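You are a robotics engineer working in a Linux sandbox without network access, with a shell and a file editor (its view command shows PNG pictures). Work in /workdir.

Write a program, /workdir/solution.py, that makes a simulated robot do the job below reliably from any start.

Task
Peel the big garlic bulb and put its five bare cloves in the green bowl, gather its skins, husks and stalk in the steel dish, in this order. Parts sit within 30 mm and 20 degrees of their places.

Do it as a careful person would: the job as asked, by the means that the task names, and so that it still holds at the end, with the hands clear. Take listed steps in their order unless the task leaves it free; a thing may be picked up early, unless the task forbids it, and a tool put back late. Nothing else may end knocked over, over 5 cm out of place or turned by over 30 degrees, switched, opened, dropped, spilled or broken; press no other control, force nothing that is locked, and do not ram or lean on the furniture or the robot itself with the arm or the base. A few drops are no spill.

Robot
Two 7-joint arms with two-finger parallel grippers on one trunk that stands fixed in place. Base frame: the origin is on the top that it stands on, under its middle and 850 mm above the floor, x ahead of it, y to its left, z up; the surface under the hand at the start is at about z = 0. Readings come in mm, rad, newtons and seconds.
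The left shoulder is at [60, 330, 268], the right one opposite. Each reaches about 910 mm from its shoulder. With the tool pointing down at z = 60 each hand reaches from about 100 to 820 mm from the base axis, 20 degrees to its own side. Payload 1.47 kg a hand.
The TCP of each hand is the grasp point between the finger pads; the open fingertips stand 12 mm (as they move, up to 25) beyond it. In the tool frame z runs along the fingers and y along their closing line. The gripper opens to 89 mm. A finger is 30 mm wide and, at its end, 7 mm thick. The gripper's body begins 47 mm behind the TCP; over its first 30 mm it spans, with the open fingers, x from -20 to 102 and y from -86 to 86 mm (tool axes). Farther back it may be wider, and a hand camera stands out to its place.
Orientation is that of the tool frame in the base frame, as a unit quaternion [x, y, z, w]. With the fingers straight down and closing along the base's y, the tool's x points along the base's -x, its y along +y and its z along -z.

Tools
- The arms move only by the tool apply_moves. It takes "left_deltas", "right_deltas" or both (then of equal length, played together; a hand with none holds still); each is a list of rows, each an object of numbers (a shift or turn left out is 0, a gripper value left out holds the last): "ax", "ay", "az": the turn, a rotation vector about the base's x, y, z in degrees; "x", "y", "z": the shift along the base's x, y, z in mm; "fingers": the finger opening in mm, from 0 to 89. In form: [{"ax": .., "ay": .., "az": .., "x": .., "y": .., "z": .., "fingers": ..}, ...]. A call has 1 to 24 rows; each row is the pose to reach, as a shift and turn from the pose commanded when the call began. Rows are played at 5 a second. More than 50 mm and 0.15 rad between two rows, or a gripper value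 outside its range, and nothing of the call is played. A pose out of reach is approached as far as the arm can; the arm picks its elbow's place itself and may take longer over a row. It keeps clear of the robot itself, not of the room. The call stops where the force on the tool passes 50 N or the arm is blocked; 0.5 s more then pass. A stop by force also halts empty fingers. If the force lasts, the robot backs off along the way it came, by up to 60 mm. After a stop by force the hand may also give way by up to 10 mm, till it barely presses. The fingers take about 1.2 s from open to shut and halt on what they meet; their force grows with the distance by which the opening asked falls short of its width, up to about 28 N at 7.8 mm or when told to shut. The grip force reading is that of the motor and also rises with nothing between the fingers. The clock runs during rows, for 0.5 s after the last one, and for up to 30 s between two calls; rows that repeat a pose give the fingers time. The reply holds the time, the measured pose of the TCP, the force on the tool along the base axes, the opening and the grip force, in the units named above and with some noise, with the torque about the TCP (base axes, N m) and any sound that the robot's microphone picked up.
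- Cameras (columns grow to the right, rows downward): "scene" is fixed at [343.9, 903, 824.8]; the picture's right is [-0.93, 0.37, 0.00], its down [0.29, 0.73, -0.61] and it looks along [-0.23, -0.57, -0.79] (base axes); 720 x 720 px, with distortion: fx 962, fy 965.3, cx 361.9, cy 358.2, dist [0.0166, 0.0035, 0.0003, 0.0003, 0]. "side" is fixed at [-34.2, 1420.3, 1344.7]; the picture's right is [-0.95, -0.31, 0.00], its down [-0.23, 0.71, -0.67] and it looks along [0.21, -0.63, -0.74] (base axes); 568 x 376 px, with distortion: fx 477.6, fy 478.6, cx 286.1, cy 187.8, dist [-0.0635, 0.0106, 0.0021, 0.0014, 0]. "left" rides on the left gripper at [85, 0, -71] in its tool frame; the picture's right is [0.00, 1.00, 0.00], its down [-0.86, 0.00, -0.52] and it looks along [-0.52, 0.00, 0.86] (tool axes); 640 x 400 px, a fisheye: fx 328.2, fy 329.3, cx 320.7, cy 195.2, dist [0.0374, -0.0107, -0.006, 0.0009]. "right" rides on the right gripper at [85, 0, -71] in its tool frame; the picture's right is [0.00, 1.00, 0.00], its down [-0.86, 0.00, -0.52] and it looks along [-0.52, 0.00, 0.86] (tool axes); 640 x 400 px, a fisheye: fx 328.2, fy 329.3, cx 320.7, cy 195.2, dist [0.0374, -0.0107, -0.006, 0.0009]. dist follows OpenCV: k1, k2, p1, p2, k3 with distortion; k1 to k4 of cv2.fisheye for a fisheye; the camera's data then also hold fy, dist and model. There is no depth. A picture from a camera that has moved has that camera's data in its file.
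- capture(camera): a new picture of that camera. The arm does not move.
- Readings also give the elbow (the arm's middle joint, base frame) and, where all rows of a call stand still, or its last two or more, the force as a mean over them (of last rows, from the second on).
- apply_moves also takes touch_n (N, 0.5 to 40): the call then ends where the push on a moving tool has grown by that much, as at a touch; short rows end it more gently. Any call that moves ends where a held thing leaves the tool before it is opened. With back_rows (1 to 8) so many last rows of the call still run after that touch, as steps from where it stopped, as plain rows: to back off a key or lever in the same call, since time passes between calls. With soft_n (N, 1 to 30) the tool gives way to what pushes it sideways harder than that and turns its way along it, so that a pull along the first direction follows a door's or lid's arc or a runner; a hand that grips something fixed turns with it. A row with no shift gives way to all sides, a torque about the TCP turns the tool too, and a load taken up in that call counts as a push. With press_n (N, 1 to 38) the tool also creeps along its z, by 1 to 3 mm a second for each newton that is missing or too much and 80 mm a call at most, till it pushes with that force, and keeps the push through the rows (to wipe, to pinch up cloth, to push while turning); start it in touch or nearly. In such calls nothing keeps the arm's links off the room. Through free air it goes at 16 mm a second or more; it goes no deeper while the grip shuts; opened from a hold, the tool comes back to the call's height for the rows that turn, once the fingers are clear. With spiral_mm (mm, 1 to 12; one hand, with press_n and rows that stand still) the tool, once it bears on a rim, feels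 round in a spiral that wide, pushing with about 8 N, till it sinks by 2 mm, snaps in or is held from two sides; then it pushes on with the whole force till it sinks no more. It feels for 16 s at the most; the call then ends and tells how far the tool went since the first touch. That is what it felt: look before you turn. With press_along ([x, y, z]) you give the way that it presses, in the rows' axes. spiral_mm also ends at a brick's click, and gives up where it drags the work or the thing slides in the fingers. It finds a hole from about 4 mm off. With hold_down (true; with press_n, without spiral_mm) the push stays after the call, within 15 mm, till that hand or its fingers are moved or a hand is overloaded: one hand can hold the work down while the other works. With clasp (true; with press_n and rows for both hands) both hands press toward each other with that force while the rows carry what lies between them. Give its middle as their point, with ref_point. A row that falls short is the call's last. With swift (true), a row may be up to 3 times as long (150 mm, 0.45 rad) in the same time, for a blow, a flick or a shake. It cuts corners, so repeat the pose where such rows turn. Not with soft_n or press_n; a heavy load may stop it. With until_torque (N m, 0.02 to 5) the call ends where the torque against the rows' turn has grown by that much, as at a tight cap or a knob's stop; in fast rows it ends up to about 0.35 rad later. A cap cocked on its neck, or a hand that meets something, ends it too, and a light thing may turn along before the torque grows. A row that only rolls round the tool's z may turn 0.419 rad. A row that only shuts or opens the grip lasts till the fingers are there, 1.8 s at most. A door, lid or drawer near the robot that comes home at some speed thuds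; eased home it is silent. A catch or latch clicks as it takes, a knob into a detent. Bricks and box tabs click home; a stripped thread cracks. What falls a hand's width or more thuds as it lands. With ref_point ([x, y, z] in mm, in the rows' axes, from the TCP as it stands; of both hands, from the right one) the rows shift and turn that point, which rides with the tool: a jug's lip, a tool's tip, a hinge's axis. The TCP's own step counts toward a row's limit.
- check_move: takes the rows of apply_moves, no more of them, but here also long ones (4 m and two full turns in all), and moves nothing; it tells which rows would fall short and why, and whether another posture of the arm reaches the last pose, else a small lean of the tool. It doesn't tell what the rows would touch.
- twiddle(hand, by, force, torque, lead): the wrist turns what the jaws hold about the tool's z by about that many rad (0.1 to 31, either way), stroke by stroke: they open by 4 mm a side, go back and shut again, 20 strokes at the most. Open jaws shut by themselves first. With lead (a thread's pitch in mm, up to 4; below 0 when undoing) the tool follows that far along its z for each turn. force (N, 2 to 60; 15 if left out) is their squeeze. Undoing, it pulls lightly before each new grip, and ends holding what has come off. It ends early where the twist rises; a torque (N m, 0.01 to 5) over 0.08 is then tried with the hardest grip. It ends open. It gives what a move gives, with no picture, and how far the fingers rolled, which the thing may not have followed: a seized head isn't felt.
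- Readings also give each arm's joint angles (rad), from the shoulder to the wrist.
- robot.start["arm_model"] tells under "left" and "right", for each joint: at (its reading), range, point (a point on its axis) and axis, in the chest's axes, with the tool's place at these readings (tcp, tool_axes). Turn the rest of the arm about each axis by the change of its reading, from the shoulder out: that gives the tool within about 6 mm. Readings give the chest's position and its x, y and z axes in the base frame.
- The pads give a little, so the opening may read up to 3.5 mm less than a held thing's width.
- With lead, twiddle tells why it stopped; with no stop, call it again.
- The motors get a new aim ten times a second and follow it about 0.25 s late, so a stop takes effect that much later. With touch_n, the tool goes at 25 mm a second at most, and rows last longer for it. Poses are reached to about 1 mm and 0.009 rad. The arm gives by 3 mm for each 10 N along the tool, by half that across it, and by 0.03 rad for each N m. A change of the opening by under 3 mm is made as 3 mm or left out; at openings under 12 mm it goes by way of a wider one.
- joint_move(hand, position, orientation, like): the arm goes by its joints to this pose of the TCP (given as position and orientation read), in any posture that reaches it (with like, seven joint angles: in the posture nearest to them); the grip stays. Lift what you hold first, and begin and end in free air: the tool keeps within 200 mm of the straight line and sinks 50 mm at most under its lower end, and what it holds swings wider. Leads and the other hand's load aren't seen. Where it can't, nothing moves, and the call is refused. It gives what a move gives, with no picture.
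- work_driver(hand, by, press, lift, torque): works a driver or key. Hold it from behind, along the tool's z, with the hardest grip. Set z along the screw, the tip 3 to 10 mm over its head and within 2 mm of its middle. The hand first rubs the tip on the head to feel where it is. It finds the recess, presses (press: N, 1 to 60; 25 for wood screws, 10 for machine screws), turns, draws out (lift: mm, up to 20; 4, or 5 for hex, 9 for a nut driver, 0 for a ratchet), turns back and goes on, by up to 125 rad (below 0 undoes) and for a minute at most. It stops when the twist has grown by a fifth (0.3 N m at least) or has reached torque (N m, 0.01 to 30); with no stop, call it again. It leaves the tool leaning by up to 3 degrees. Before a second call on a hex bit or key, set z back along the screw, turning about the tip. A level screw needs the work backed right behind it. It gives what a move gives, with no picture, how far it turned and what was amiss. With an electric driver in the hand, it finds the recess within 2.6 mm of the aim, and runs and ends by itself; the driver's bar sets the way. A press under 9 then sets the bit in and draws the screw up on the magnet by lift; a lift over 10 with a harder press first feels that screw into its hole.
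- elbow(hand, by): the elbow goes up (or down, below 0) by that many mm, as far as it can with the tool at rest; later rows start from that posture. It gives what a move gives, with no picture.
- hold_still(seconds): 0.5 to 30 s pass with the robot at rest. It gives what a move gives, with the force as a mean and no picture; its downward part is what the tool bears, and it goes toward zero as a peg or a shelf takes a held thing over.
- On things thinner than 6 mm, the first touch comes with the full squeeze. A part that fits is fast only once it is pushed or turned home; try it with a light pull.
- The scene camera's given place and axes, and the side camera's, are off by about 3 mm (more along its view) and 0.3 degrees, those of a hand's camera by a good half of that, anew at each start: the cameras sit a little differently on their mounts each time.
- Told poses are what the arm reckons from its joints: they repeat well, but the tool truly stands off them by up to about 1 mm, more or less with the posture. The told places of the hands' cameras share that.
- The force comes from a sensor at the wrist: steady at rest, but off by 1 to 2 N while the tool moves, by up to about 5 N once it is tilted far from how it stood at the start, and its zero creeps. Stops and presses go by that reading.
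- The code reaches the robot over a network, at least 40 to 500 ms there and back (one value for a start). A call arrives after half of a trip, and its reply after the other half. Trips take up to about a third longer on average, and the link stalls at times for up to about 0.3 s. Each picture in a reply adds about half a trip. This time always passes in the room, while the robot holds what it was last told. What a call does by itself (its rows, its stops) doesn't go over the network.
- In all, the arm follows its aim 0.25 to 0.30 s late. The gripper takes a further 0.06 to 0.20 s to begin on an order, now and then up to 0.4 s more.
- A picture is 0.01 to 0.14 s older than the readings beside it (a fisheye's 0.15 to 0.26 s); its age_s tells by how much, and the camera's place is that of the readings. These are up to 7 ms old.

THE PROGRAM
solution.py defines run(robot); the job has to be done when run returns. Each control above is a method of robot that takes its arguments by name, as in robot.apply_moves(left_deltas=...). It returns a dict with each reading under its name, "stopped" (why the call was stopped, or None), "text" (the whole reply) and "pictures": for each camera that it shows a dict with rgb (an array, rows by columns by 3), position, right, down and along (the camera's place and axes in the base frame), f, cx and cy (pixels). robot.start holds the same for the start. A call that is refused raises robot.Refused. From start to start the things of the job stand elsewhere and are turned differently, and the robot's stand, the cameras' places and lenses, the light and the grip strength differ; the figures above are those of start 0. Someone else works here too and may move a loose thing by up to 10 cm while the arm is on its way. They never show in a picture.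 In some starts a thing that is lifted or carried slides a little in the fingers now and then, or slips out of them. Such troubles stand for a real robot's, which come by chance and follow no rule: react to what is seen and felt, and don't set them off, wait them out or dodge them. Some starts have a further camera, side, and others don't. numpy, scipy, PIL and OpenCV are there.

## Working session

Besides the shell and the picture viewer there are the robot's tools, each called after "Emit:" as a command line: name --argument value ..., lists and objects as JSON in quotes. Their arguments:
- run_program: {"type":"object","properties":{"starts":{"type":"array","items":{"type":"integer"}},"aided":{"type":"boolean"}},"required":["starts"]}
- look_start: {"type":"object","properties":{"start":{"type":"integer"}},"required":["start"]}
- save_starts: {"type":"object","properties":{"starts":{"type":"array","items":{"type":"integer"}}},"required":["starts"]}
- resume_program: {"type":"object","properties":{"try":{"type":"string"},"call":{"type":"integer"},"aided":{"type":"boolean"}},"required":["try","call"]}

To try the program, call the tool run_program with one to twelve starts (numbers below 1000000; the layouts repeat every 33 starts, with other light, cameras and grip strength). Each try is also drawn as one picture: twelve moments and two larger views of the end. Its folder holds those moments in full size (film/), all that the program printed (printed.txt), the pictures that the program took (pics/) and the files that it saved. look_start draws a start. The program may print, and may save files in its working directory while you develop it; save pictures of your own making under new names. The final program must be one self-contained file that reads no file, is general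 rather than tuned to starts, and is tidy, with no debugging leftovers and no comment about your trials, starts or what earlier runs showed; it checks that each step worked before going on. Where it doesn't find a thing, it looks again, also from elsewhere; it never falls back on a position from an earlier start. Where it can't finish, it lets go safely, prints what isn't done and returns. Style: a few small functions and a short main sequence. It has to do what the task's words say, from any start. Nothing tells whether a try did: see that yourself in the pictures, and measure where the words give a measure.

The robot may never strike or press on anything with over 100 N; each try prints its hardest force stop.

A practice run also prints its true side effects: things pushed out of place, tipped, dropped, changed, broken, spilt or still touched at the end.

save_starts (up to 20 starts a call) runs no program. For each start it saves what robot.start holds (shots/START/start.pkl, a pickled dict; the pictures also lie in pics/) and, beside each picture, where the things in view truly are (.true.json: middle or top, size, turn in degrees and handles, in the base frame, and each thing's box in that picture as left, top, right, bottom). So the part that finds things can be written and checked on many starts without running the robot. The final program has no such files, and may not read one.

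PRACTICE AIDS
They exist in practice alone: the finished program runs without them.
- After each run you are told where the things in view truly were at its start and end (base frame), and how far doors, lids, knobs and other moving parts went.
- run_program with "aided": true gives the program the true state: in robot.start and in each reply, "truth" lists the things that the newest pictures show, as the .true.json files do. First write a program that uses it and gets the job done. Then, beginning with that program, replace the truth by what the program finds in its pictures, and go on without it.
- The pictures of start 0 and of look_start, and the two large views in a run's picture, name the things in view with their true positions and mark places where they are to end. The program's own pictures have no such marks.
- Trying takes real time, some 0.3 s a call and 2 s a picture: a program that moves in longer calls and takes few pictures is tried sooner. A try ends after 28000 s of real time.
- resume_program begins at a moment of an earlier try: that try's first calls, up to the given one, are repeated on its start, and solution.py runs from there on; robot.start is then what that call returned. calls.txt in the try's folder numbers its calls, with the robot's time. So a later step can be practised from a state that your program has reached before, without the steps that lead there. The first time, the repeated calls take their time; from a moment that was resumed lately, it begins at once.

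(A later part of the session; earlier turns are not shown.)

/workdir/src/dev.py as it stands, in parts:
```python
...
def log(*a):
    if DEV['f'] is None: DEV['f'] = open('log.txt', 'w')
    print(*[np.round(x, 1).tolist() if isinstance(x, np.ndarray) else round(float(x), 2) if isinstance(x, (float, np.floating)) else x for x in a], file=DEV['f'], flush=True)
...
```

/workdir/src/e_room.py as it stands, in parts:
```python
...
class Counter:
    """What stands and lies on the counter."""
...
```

View /workdir/out/m.png

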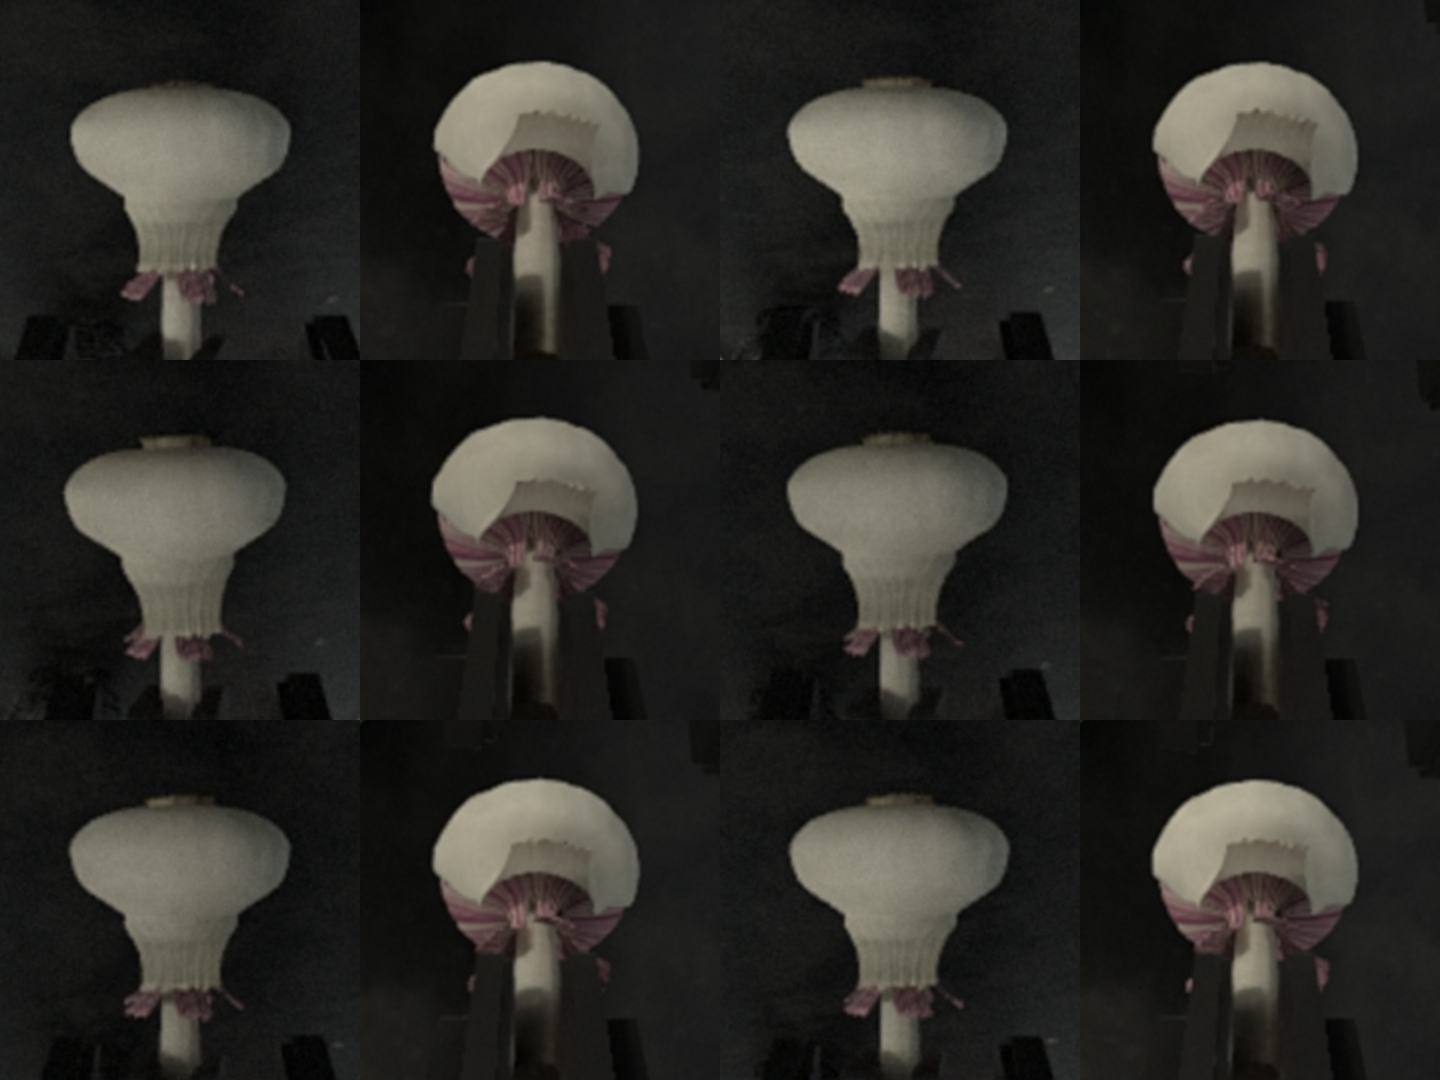

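```bash
cd /workdir; cat > dev/st.py <<'EOF'
import re,glob,sys,numpy as np,collections
for kind in ('skin','husk'):
    rows=[]
    for f in sorted(glob.glob('runs/09[3-9]*/log.txt')+glob.glob('runs/1*/log.txt')):
        n=collections.Counter()
        for l in open(f):
            m=re.match(kind+r' (\d+)  \| g([\d.]+)(<[^ ]*(?: [a-z]*>)?)? v(-?[\d.]+)',l)
            if m:
                k=n[m[1]]; n[m[1]]+=1
                rows.append((f[5:-8],int(m[1]),k,float(m[4]),'pop' in (m[3] or ''),'AGAIN' not in l,float(m[2])))
    print(kind,len(rows),'ok',np.mean([r[5] for r in rows]))
    for k in range(6):
        R=[r for r in rows if (r[2]==k if k<5 else r[2]>=5)]
        if R: print(' attempt',k,len(R),'pop %.2f ok %.2f'%(np.mean([r[4] for r in R]),np.mean([r[5] for r in R])))
    for a in sorted({r[1] for r in rows}):
        R=[r for r in rows if r[1]==a and '2011' not in r[0]]; print(' angle',a,len(R),'pop %.2f ok %.2f'%(np.mean([r[4] for r in R]),np.mean([r[5] for r in R])))
    for lo,hi in((-3,-.7),(-.7,-.35),(-.35,-.15),(-.15,.15),(.15,.45),(.45,.85),(.85,3)):
        R=[r for r in rows if lo<=r[3]<hi and '2011' not in r[0]]
        if R: print(' v',lo,hi,len(R),'pop %.2f ok %.2f'%(np.mean([r[4] for r in R]),np.mean([r[5] for r in R])))
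EOF
python3 dev/st.py; grep -h "^skin" runs/09[5-9]*/log.txt runs/10[01]*/log.txt | grep AGAIN | grep -c . ; for f in runs/09[56]*/log.txt runs/101*/log.txt; do grep -m1 fit $f | cut -d, -f7- ; done
```

```text
skin 104 ok 0.5096153846153846
 attempt 0 55 pop 0.64 ok 0.47
 attempt 1 29 pop 0.79 ok 0.83
 attempt 2 5 pop 0.60 ok 0.40
 attempt 3 3 pop 0.67 ok 0.33
 attempt 4 1 pop 0.00 ok 0.00
 attempt 5 11 pop 0.00 ok 0.00
 angle 0 48 pop 0.69 ok 0.54
 angle 180 38 pop 0.76 ok 0.68
 v -3 -0.7 3 pop 0.67 ok 0.67
 v -0.7 -0.35 21 pop 0.62 ok 0.52
 v -0.35 -0.15 15 pop 0.73 ok 0.67
 v -0.15 0.15 22 pop 0.64 ok 0.50
 v 0.15 0.45 10 pop 0.80 ok 0.80
 v 0.45 0.85 13 pop 1.00 ok 0.69
 v 0.85 3 2 pop 0.50 ok 0.50
husk 109 ok 0.6972477064220184
 attempt 0 76 pop 0.79 ok 0.68
 attempt 1 24 pop 0.83 ok 0.75
 attempt 2 6 pop 0.50 ok 0.67
 attempt 3 2 pop 0.50 ok 0.50
 attempt 4 1 pop 1.00 ok 1.00
 angle 18 26 pop 0.50 ok 0.58
 angle 90 23 pop 0.87 ok 0.65
 angle 162 20 pop 0.85 ok 0.80
 angle 234 21 pop 0.90 ok 0.71
 angle 306 19 pop 0.84 ok 0.79
 v -3 -0.7 1 pop 0.00 ok 1.00
 v -0.7 -0.35 15 pop 0.40 ok 0.40
 v -0.35 -0.15 6 pop 0.50 ok 0.50
 v -0.15 0.15 69 pop 0.87 ok 0.75
 v 0.15 0.45 7 pop 1.00 ok 0.86
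 v 0.45 0.85 8 pop 0.75 ok 0.62
 v 0.85 3 3 pop 1.00 ok 1.00
51
 0.2, 0.7, -0.1, 1.5, 0.7, 2.5, -0.3, -0.2, 0.1] 0.34
 -0.2, 1.0, 2.6, 2.5, -0.5, 1.3, -0.2, -0.2, -0.0] 0.33
 0.4, 0.2, 5.8, -1.5, 0.5, 2.4, 0.1, -0.3, -0.2] 0.37
 2.2, 2.2, 0.8, 1.9, 0.4, 3.0, -0.7, 0.3, 0.1] 0.33
 -0.8, -0.1, 1.2, 0.7, -0.1, 4.3, -0.5, -0.4, 0.2] 0.32
 -0.5, 1.3, 2.2, -0.4, -0.4, -1.9, 0.7, -0.0, -0.1] 0.3
 0.7, 0.8, 1.5, 2.6, 2.5, 4.8, 0.0, -0.3, 0.1] 0.25
 1.4, 0.1, 2.8, 1.1, 0.3, 4.7, -0.9, 0.5, 0.1] 0.33
 1.6, 2.2, 2.6, -0.1, 2.7, 1.5, 0.2, -0.0, -0.0] 0.29
 -1.1, -0.5, 1.3, -0.4, -1.0, 3.4, 1.2, 0.4, 0.0] 0.3
 1.5, 0.4, 0.7, -0.8, -0.3, -0.8, -0.4, 0.0, -0.0] 0.36
 2.2, 1.0, -0.4, 1.4, 0.7, 2.9, 0.2, 0.2, 0.1] 0.37
 -0.5, 0.9, 1.6, 0.8, -1.3, 5.0, 0.8, 0.4, 0.2] 0.39
 2.7, 1.3, 1.5, 1.3, 2.0, -0.7, -0.7, -0.0, -0.1] 0.37
 1.5, -0.6, 1.3, 0.2, -0.4, 4.6, -0.1, -0.4, 0.1] 0.37
 0.2, -0.0, 2.8, -0.1, -1.9, 7.3, 2.0, 0.5, 0.0] 0.4
```

```bash
cd /workdir; cat src/y1.py | head -50; ls runs | sed 's/_.*//' | uniq | tr '\n' ' '; grep -H "skin" runs/0[67]*/log.txt | grep -v "lay\|look\|pick\|inspect\|stock\|foreign" | sed -e 's/runs\///' -e 's/\/log.txt//' -e 's/  */ /g' | cut -c1-190 | awk 'NR%4==0' | head -50
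```

```text
def state(bulb):
    inv = np.linalg.inv(bulb.frame()); out = ''
    for k in ('skin', 'husk', 'clove'):
        o = []
        for t in truth(k):
            if 'big' not in t['name'] and k != 'husk': continue
            d = carry(inv, t['centre'])
            if np.hypot(*d[:2]) < 26 and 15 < d[2] < 45: o.append('%d' % (azimuth(d) % 360) + ('^' if d[2] > {'husk': 39.3, 'clove': 27.5, 'skin': 99}[k] else ''))
            elif t['centre'][2] > 50: o.append('H')
        if k != 'skin' or o: out += ' %s:%s' % (k[0], ','.join(sorted(o)))
    return out
def run(robot):
    readings = dict(robot.start); counter = Counter([Arm(robot, n, readings) for n in ("left", "right")])
    T = {t['name']: t for t in robot.start['truth']}
    for arm in sorted(counter.arms, key=lambda arm: -arm.side * arm.aim[1, 3]): arm.park()
    if any(n not in T for n in ('big garlic stalk', 'bowl', 'steel dish')):
        for arm in counter.arms:
            arm.travel(downward([350, 200 * arm.side, 330], 0)); arm.look(); T.update({t['name']: t for t in DEV['truth']}); arm.park()
    for n, m in (('bulb', 'big garlic stalk'), ('bowl', 'bowl'), ('dish', 'steel dish')):
        counter.poses[n] = pose(np.array(T[m]['centre']) * (1, 1, 0)) @ turn(T[m]['yaw'] * Z)
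    hand = min(counter.arms, key=lambda a: a.distance(counter.place('bulb'))); standing = counter.poses['bulb']; hand.grip(36)
    counter.boards.append(standing[:3, 3]); near = hand.distance(standing[:3, 3]) < NEAR
    goal = hand.over(carry(standing, 78 * Z)); hand.travel(pose(35 * Z) @ goal); hand.line(goal, step=8, rest=1); hand.grip(0)
    bulb = Bulb(counter, hand, standing); hand.shift(60 * Z, step=15)
    if near: bulb.regrip(103)
    bulb.calibrate(); P = bulb.puller; i = 0
    for kind in ('skin', 'husk'):
        for angle in ANGLES[kind]:
            tab = PINCHES[kind]
            for attempt in range(5):
                DEV['tag'] = 'aim-%s-%d' % (kind, angle); DEV['t'] = ''
                bulb.sight(angle, tab); before = state(bulb); P.grip(tab.opening); frame = bulb.frame() @ turn(angle * Z)
                if FORCE and attempt == 0 and kind == 'husk':
                    P.line(frame @ tab_pose(tab), step=8, rest=2); P.grip(0); DEV['t'] += 'F' + heard(); P.shift(45 * frame[:3, 0], step=8); DEV['t'] += ' ' + heard()
                else: pinch_off(bulb, tab, frame, 1.5 * (-1) ** attempt)
                if P.holds() and kind == 'husk':
                    DEV['t'] += heard(); combo = came_along(bulb, angle, frame); DEV['t'] += state(bulb)
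                    if combo: put_back(bulb, tab, angle)
                log(kind, angle, before if attempt else '', DEV['t'], P.holds(), heard())
                if P.holds():
                    bulb.left[kind].remove(angle); i += 1
                    P.line(pose([-10 * i, 90 * P.side, 30]) @ P.aim); P.grip(tab.opening + 10); P.shift(0 * Z, rest=1); heard(); P.line(pose([10 * i, -80 * P.side, -25]) @ P.aim)
                    break
                if 'g0.0' in DEV['t'] and attempt: bulb.left[kind].remove(angle); break
    log('END', readings['clock'])
FORCE = True
004 005 006 007 008 009 010 011 012 013 014 015 016 017 018 019 020 021 022 023 024 025 026 027 028 029 030 031 032 033 034 035 036 037 038 039 040 041 042 043 044 045 046 047 048 049 050 051 052 053 054 055 056 057 058 059 060 061 062 063 064 065 066 067 068 069 070 071 072 073 074 075 076 077 078 079 080 081 082 083 084 085 086 087 088 089 090 091 092 093 094 095 096 097 098 099 100 101 076_start1:skin180 ok 0
077_start1:skin180 ok 0
078_start14:skin180 ok 0
079_start9:skin0 ok 0
```

```bash
cd /workdir; for r in 040 045 050 055 060 064 068 071; do d=$(ls -d runs/${r}_* | head -1); echo "== $d"; cat $d/log.txt $d/printed.txt 2>/dev/null | grep -i "skin" | sed -e 's/  */ /g' | cut -c1-230 | head -4; done; grep -H "skin.*pop, pop" runs/0[89]*/log.txt | sed -e 's/runs\///' -e 's/\/log.txt//' -e 's/  */ /g' | cut -c1-200 | head -20
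```

```text
== runs/040_start9
== runs/045_start9
== runs/050_start9
== runs/055_start9
skin0 gap0.0 [][-0.1 -0. -0. ] open[] gap0.0 [][-0.1 -0. 0. ] open[] gap0.0 [][-0.1 0.2 0.2] open[] gap0.0 [][-0. -0.1 0.2] open[] gap0.0 [][0. 0.1 0.1] open[] gap0.0 [][0.1 0.1 0.2] (50,0,0)[-0.0 -0.1 0.1]
skin180 gap0.0 [][0. 0.1 0. ] open[] gap0.0 [][ 0. -0. -0.1] open[] gap0.0 [][ 0. 0. -0.] open[] gap0.0 [][0.1 0. 0.1] open[] gap0.0 [][-0.1 -0.1 0.1] open[] gap0.0 [][-0.1 0.2 -0.2] (50,0,0)[-0.1 -0.1 -0.4]
== runs/060_start9
== runs/064_start9
== runs/068_start0
== runs/071_start9
082_start24:skin 0 | g18.7 O2.1 D2.1snap, snap False <pop, pop><snap, snap>
088_start24:skin 180 | g18.5<snap> v0.7 0.1 0.9 B o<pop, pop> <snap>
095_start25658:skin 180 | g18.7 v-0.3 -0.1 1.0 B o<pop, pop> AGAIN <snap, snap> up s1 h5 c2
097_start1013:skin 0 | g18.7 v-0.5 -0.2 -0.0 0.2 1.1<pop, pop> B<snap, snap> o AGAIN up s2 h5 c0
097_start995:skin 180 | g18.9<thud> v-0.4 0.1 0.4 0.5 1.4<pop, pop> B<snap><snap> o AGAIN up s1 h5 c1
```

```bash
cd /workdir; ls; wc -l src/*.py; cat mkf.sh; cat mkfinal.sh; cat src/dev.py
```

```text
dev
lg.sh
mk.sh
mkf.sh
mkfinal.sh
mky.sh
out
pics
runs
shots
solution.py
src
start0
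   241 src/a_base.py
    31 src/b_bulb.py
    83 src/c_fit.py
   193 src/d_find.py
    50 src/dev.py
   200 src/e_room.py
   337 src/f_peel.py
   156 src/g_main.py
   103 src/j1.py
    65 src/j2.py
    22 src/k1.py
    13 src/poses.py
    16 src/x1.py
    19 src/x2.py
    11 src/x3.py
    29 src/x4.py
    20 src/x5.py
    25 src/x6.py
    16 src/x7.py
    33 src/xq.py
    78 src/xs.py
    32 src/y0.py
    46 src/y1.py
    11 src/y2.py
    17 src/y3.py
    30 src/y4.py
    24 src/y5.py
    32 src/y6.py
    44 src/y7.py
    34 src/y8.py
    50 src/y9.py
  2061 total
#!/bin/bash
cat src/a_base.py src/dev.py src/b_bulb.py src/c_fit.py src/d_find.py src/e_room.py src/f_peel.py src/g_main.py > solution.py
python3 -c "exec(open('solution.py').read())"; wc -l solution.py
#!/bin/bash
python3 - <<'PY'
import re
parts=[]
for n in "a_base b_bulb c_fit d_find e_room f_peel g_main".split():
    lines=[]
    for l in open(f'/workdir/src/{n}.py').read().split('\n'):
        if l.rstrip().endswith('#DEV'): continue
        lines.append(l.replace('#FINAL ',''))
    parts.append('\n'.join(lines).strip('\n'))
open('/workdir/out/final.py','w').write('\n\n\n'.join(parts)+'\n')
PY
python3 -c "exec(open('/workdir/out/final.py').read())"; wc -l /workdir/out/final.py
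grep -n "DEV\|log(\|heard()\|dev_\|truth" /workdir/out/final.py
python3 -m pyflakes /workdir/out/final.py 2>&1 | head


# dev helpers
import os, pickle
DEV = dict(n=0, truth=[], f=None, snd='', tag='')
def log(*a):
    if DEV['f'] is None: DEV['f'] = open('log.txt', 'w')
    print(*[np.round(x, 1).tolist() if isinstance(x, np.ndarray) else round(float(x), 2) if isinstance(x, (float, np.floating)) else x for x in a], file=DEV['f'], flush=True)
def dev_reply(arm, r, goal):
    z = [(k, v) for k, v in r.items() if ('sound' in k or 'heard' in k) and v]
    if z: DEV['snd'] += '<%s>' % z[0][1]; DEV['key'] = z[0][0]
    if r['stopped'] and 'changed by as much' not in r['stopped']: log('  STOP', arm.name, r['clock'], r['stopped'][:90])
    e = np.linalg.norm(arm.measured()[:3, 3] - goal[:3, 3])
    if e > 6 and not r['stopped']: log('  SHORT', arm.name, r['clock'], e, goal[:3, 3], arm.read('joint angles'))
    DEV['elbow'] = min(DEV.get('elbow', (99,)), (round(arm.read('elbow')[0]), np.round(goal[:3, 3]).tolist(), np.round(goal[:3, 2], 1).tolist()))
def heard():
    s, DEV['snd'] = DEV['snd'], ''
    return s
def dev_look(arm, r):
    DEV['n'] += 1; DEV['truth'] = r.get('truth', [])
    os.makedirs('v', exist_ok=True)
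    pickle.dump(dict(pic=r['pictures'][arm.name], truth=DEV['truth'], arm=arm.name, tag=DEV['tag'], extra=DEV.get('extra'), off=arm.camera_offset.copy(),
                     read={k: v for k, v in arm.readings.items() if k.startswith(('left_', 'right_', 'clock'))}), open('v/%03d.pkl' % DEV['n'], 'wb'))
def truth(name, T=None):
    return [t for t in (DEV['truth'] if T is None else T) if t['name'].endswith(name)]

def dev_found(name, found, last):
    t = truth({'bulb': 'big garlic stalk', 'bowl': 'bowl', 'dish': 'steel dish'}[name])
    if found is None or np.linalg.norm((found[:3, 3] - last)[:2]) > 10 or (t and np.linalg.norm(found[:2, 3] - t[0]['centre'][:2]) > 5):
        log('   locate', name, None if found is None else found[:2, 3], DEV['score'], 'last', last[:2], 'true', t and t[0]['centre'][:2])
def dev_bulb(T):
    t = truth('big garlic stalk')
    log('bulb', T[:2, 3], azimuth(T[:3, 0]), 'true', t and (t[0]['centre'], t[0]['yaw']))
def dev_pieces(wanted, seen):
    o = []
    for p in seen:
        T = [t for t in DEV['truth'] if 'garlic' in t['name'] and 'board' not in t['name']]
        t = min(T, key=lambda t: np.linalg.norm(t['centre'][:2] - p.place[:2])) if T else None
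        e = np.linalg.norm(t['centre'][:2] - p.place[:2]) if t else 0
        if np.linalg.norm(p.place - wanted.place) < 30 or (t and (e > 14 or not t['name'].endswith(p.kind))):
            o.append('%s %s %s%s' % (p.kind, np.round(p.place - wanted.place)[:2].astype(int).tolist(), DEV['feats'][tuple(p.place)][:3], '' if not t else ' (%s %.0f)' % (t['name'][-5:], e)))
    log('  look', DEV['n'], wanted.kind, np.round(wanted.place[:2]), '; '.join(o))


def dev_state(bulb):
    if not DEV['truth']: return ''
    inv = np.linalg.inv(pose(bulb.mismatch) @ bulb.holder.measured() @ bulb.hold); n = dict(skin=0, husk=0, clove=0)
    for k in n:
        n[k] = sum(t['centre'][2] > 50 and 'big' in t['name'] or t['centre'][2] > 50 and k == 'husk' for t in truth(k))
    return 'up s%(skin)d h%(husk)d c%(clove)d' % n
```

```bash
cd /workdir; cat src/a_base.py; cat src/b_bulb.py
```

```text
"""Peel a garlic bulb: bare cloves into the green bowl, then skins, husks and stalk into the steel dish.

One hand holds the bulb by its stalk and turns it, the other pulls the pieces off.
Lengths are in mm, angles in degrees, and a pose is a 4 x 4 matrix.
"""
from collections import namedtuple
from contextlib import suppress
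from itertools import product

import cv2
import numpy as np
from scipy import interpolate, ndimage, spatial
from scipy.spatial.transform import Rotation

X, Y, Z = np.eye(3)
NEAR, FAR = 290, 700    # the distances from its base between which an arm works upright
FRONT, HIGH = 375, 200  # a hand travels behind this x and above this z
COUNTER_TINT = np.array([-0.06, 0, -0.015])


class GiveUp(Exception):
    """The job cannot go on."""


# ---------------------------------------------------------------- geometry

def unit(v):
    return np.asarray(v, float) / np.linalg.norm(v)


def heading(angle):
    return np.array([np.cos(np.radians(angle)), np.sin(np.radians(angle)), 0.0])


def azimuth(v):
    return np.degrees(np.arctan2(v[1], v[0]))


def wrap(angle, period=360):
    return (angle + period / 2) % period - period / 2


def pose(position=(0, 0, 0), rotation=np.eye(3)):
    out = np.eye(4)
    out[:3, :3], out[:3, 3] = rotation, position
    return out


def turn(vector, about=(0, 0, 0)):
    """The turn by a rotation vector about a point."""
    rotation = Rotation.from_rotvec(vector, degrees=True).as_matrix()
    return pose(about - rotation @ about, rotation)


def turn_vector(rotation):
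    return Rotation.from_matrix(rotation[:3, :3]).as_rotvec(degrees=True)


def carry(frame, points):
    return np.asarray(points, float) @ frame[:3, :3].T + frame[:3, 3]


def downward(position, camera_side):
    """The tool pointing down, with its camera toward that azimuth."""
    x = heading(camera_side)
    return pose(position, np.column_stack([x, np.cross(x, Z), -Z]))


def aloft(frame):
    return pose([min(FRONT - frame[0, 3], 0), 0, max(HIGH - frame[2, 3], 0)]) @ frame


def tip_reach(opening):
    """How far the fingertips stand beyond the TCP."""
    return np.sqrt(55 ** 2 - (opening / 2 - 9) ** 2) - 30


# ---------------------------------------------------------------- robot

class View:
    """A picture of a hand's fisheye camera, as logarithms, its colour cast taken out by the look of the counter."""

    def __init__(self, picture, arm):
        self.arm, self.opening = arm, arm.gap()
        self.rgb = np.asarray(picture["rgb"])  #DEV
        self.axes = np.array([picture["right"], picture["down"], picture["along"]], float)
        self.origin = np.asarray(picture["position"], float) + arm.camera_offset @ self.axes
        self.focal = np.array([picture["f"], picture["fy"]])
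        self.centre = np.array([picture["cx"], picture["cy"]])
        self.dist = np.r_[picture["dist"][::-1], 1]
        self.logs = np.log(cv2.GaussianBlur(np.float32(picture["rgb"]), (0, 0), 0.8) + 12)
        upper = self.logs[:200:4, ::4].reshape(-1, 3)
        dark = upper[upper.mean(1) <= np.median(upper.mean(1))]
        self.logs -= np.clip(np.median(dark - dark[:, 1:2], 0) - COUNTER_TINT, -0.08, 0.08).astype(np.float32)
        self.counter_level = np.median(self.logs[::4, ::4, 0])
        self.slopes = [cv2.Sobel(np.log(np.exp(self.logs) + 13), -1, dx, 1 - dx) / 8 for dx in (1, 0)]

    def project(self, points):
        local = (points - self.origin) @ self.axes.T
        flat, depth = local[..., :2], local[..., 2:]
        radius = np.linalg.norm(flat, axis=-1, keepdims=True) + 1e-9
        angle = np.minimum(np.arctan2(radius, depth), 1.3)
        return flat / radius * angle * np.polyval(self.dist, angle ** 2) * self.focal + self.centre

    def colours(self, points):
        """The logarithms of the colours where the points show; NaN outside the picture and behind the fingers."""
        pixels = self.project(points).astype(np.float32)
        logs = cv2.remap(self.logs, pixels, None, cv2.INTER_LINEAR, borderValue=(np.nan,) * 4)
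        aside, below = abs(pixels[..., 0] - self.centre[0]), pixels[..., 1] - self.centre[1]
        width = 25 + 0.4 * below + 1.5 * np.maximum(below - 140, 0)
        logs[(below > 33) & (aside > 1.2 * self.opening - 4) & (aside < 1.4 * self.opening + width)] = np.nan
        return logs


class Arm:
    """One arm with its gripper and hand camera."""

    def __init__(self, robot, name, readings):
        self.robot, self.name, self.readings = robot, name, readings
        model = readings["arm_model"][name]
        self.base = np.add(model["point"][0], readings["chest position"]) * (X + Y)
        self.sense = np.sign(model["axis"][0][2])
        self.side = np.sign(self.base[1])
        self.aim = self.measured()
        self.camera_offset = np.zeros(3)
        self.sounds, self.shut, self.lost_at = "", False, None

    def read(self, key):
        return np.asarray(self.readings[f"{self.name}_{key}"], float)

    def measured(self):
        return pose(self.read("position"), Rotation.from_quat(self.read("orientation")).as_matrix())

    def gap(self):
        return float(self.read("finger_gap"))

    def holds(self):
        return self.shut and self.gap() > 3

    def distance(self, point):
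        return np.linalg.norm((point - self.base)[:2])

    def bearing(self, point):
        return azimuth(point - self.base)

    def reaches(self, goal):
        return NEAR - 15 < self.distance(carry(goal, -280 * Z)) < FAR + 50

    def over(self, point, camera_side=0):
        """Fingertips at the point, the camera that far round from outward. Near the base the tool leans in,
        which keeps the elbow from swinging out behind."""
        bearing = self.bearing(point)
        lean = 25 * (self.distance(point) < NEAR) * heading(bearing + 90)
        return turn(lean, point) @ downward(point + 25 * Z, bearing + camera_side)

    def _done(self, reply, goal):
        self.readings.update(reply)
        self.sounds += str(reply.get("heard") or "")
        arrived = not reply["stopped"] and np.linalg.norm(self.read("position") - goal[:3, 3]) < 12
        dev_reply(self, reply, goal)  #DEV
        self.aim = goal if arrived else self.measured()
        if self.lost_at is None and (not self.holds() or "left the tool" in str(reply["stopped"])):
            self.lost_at = self.read("position")
        return arrived

    def _play(self, shift, vector, count, rest, fingers=None, **options):
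        rows = [dict(zip(("x", "y", "z", "ax", "ay", "az"), map(float, np.r_[shift, vector] * min(k / count, 1))))
                for k in range(1, count + rest + 1)]
        if fingers is not None:
            rows = [dict(row, fingers=float(fingers)) for row in rows]
        goal = pose(shift) @ turn(vector, self.aim[:3, 3]) @ self.aim
        return self._done(self.robot.apply_moves(**{f"{self.name}_deltas": rows}, **options), goal)

    def line(self, goal, step=35, rest=0, **options):
        """Go straight to a pose, so many mm a row. False if the move was stopped or fell short."""
        while rest or not np.allclose(goal, self.aim, atol=1e-3):
            shift, vector = goal[:3, 3] - self.aim[:3, 3], turn_vector(goal @ np.linalg.inv(self.aim))
            needed = int(max(np.linalg.norm(shift) / step, np.linalg.norm(vector) / 8)) + 1
            count = min(needed, 24 - rest)
            if not self._play(shift * count / needed, vector * count / needed, count, rest, **options):
                return False
            if count == needed:
                break
        return True

    def shift(self, vector, **options):
        return self.line(pose(vector) @ self.aim, **options)

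    def grip(self, opening):
        self.shut = opening == 0
        if self.shut:
            self.lost_at = None
        self._play(np.zeros(3), np.zeros(3), 1, 0, fingers=min(opening, 89))
        return self.gap()

    def roll(self, angle):
        """Turn about the tool's z, the way round that the last joint allows, stopping short of its limit."""
        now = -self.sense * np.degrees(self.read("joint angles")[6])
        angle = now - np.clip(wrap(now - angle), -168, 168)
        if abs(angle) > 2:
            self._play(np.zeros(3), self.aim[:3, 2] * angle, int(abs(angle) / 18) + 1, 1)

    def _swing(self, goal):
        """Go by the joints into a plain elbow-up posture, in two halves if the arc would bow out too far."""
        ends = self.aim[:3, 3], goal[:3, 3]
        if np.allclose(goal, self.aim, atol=1e-3):
            return True
        bow = self.base + heading(np.mean([self.bearing(p) for p in ends])) * np.mean([self.distance(p) for p in ends])
        if bow[0] > FRONT + 20:
            middle = np.array([FRONT - 30, bow[1], max(p[2] for p in ends)])
            return self._swing(downward(middle, self.bearing(middle))) and self._swing(goal)
        bearing = self.bearing(goal[:3, 3] - 150 * goal[:3, 2])
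        lean = np.cross(-Z, goal[:3, 2])
        upright = turn(-np.degrees(np.arcsin(np.linalg.norm(lean))) * unit(lean + 1e-9)) @ goal
        twist = np.radians(wrap(azimuth(upright[:3, 0]) - bearing))
        like = [self.sense * np.radians(bearing), -0.1, 0, 2.2, 0, 1.1, -self.sense * np.clip(twist, -3, 3)]
        try:
            reply = self.robot.joint_move(hand=self.name, position=goal[:3, 3].tolist(), like=np.array(like).tolist(),
                                          orientation=Rotation.from_matrix(goal[:3, :3]).as_quat().tolist())
        except self.robot.Refused as error:  #DEV
            log("joint_move refused", self.name, goal[:3, 3], goal[:3, 2], self.aim[:3, 3], str(error)[:150])  #DEV
        #FINAL except self.robot.Refused:
            return self.line(goal)
        return self._done(reply, goal)

    def travel(self, goal):
        """Go up into free air, across, and down to the goal."""
        for _ in range(2):
            if self.line(aloft(self.aim)) and self._swing(aloft(goal)) and self.line(goal):
                return
        raise GiveUp(f"the {self.name} arm's way is blocked")

    def park(self):
        self.travel(downward([260, 510 * self.side, 300], 0))

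    def look(self):
        reply = self.robot.capture(camera=self.name)
        dev_look(self, reply)  #DEV
        return View(reply["pictures"][self.name], self)


# ---------------------------------------------------------------- the bulb's shape and pose
# Its frame has z along the stalk and a skin's tab toward x; z = 0 is the counter while it stands on its board.

ROOT = 8
ANGLES = {"skin": (0, 180), "husk": (162, 90, 18, 306, 234), "clove": (18, 90, 162, 234, 306)}


def surface(rows, arc=None):
    """Dense points along rows of (radius, height): swept through an arc, or flat with a half width a row."""
    rows = np.array(rows, float)
    run = np.r_[0, np.cumsum(np.linalg.norm(np.diff(rows[:, :2], axis=0), axis=1))]
    points = []
    for radius, height, *half in interpolate.pchip_interpolate(run, rows, np.arange(0, run[-1], 0.45)):
        if arc:
            angles = np.radians(arc) * np.linspace(-0.5, 0.5, int(np.radians(arc) * radius / 0.45) + 2)
            points += [(radius * np.cos(a), radius * np.sin(a), height) for a in angles]
        else:
            points += [(radius, y, height) for y in np.linspace(-half[0], half[0], int(half[0] / 0.22))]
    return np.array(points)


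BODIES = {
    "stalk": surface([(9, 9), (8.8, 12), (4, 12.2), (4.6, 40), (5.3, 70), (5.5, 96)], 360),
    "clove": surface([(8.4, 13.1), (17.8, 14.6), (23, 18.1), (25.3, 21.9), (24, 27), (14.5, 34.3), (4.7, 40)], 70),
    "husk": surface([(8.9, 12.2), (16.6, 12.9), (24.7, 17.1), (26.9, 21.9), (24.8, 29.2), (13.4, 36.4), (7, 41)], 70),
    "skin": surface([(8.9, 10.7), (15.8, 11.3), (24.4, 14.8), (28.8, 20.7), (27.2, 29.2), (16.3, 38.4), (15, 43.5)], 178),
}
TABS = {
    "husk": surface([(7, 41, 4), (6.3, 47.9, 3.9), (7.9, 54.9, 3.9), (12.3, 60.6, 4.3), (16.3, 63.7, 4.2)]),
    "skin": surface([(15, 43.8, 10.8), (20.4, 47.8, 9.7), (30.4, 53.7, 8.3)]),
}
```

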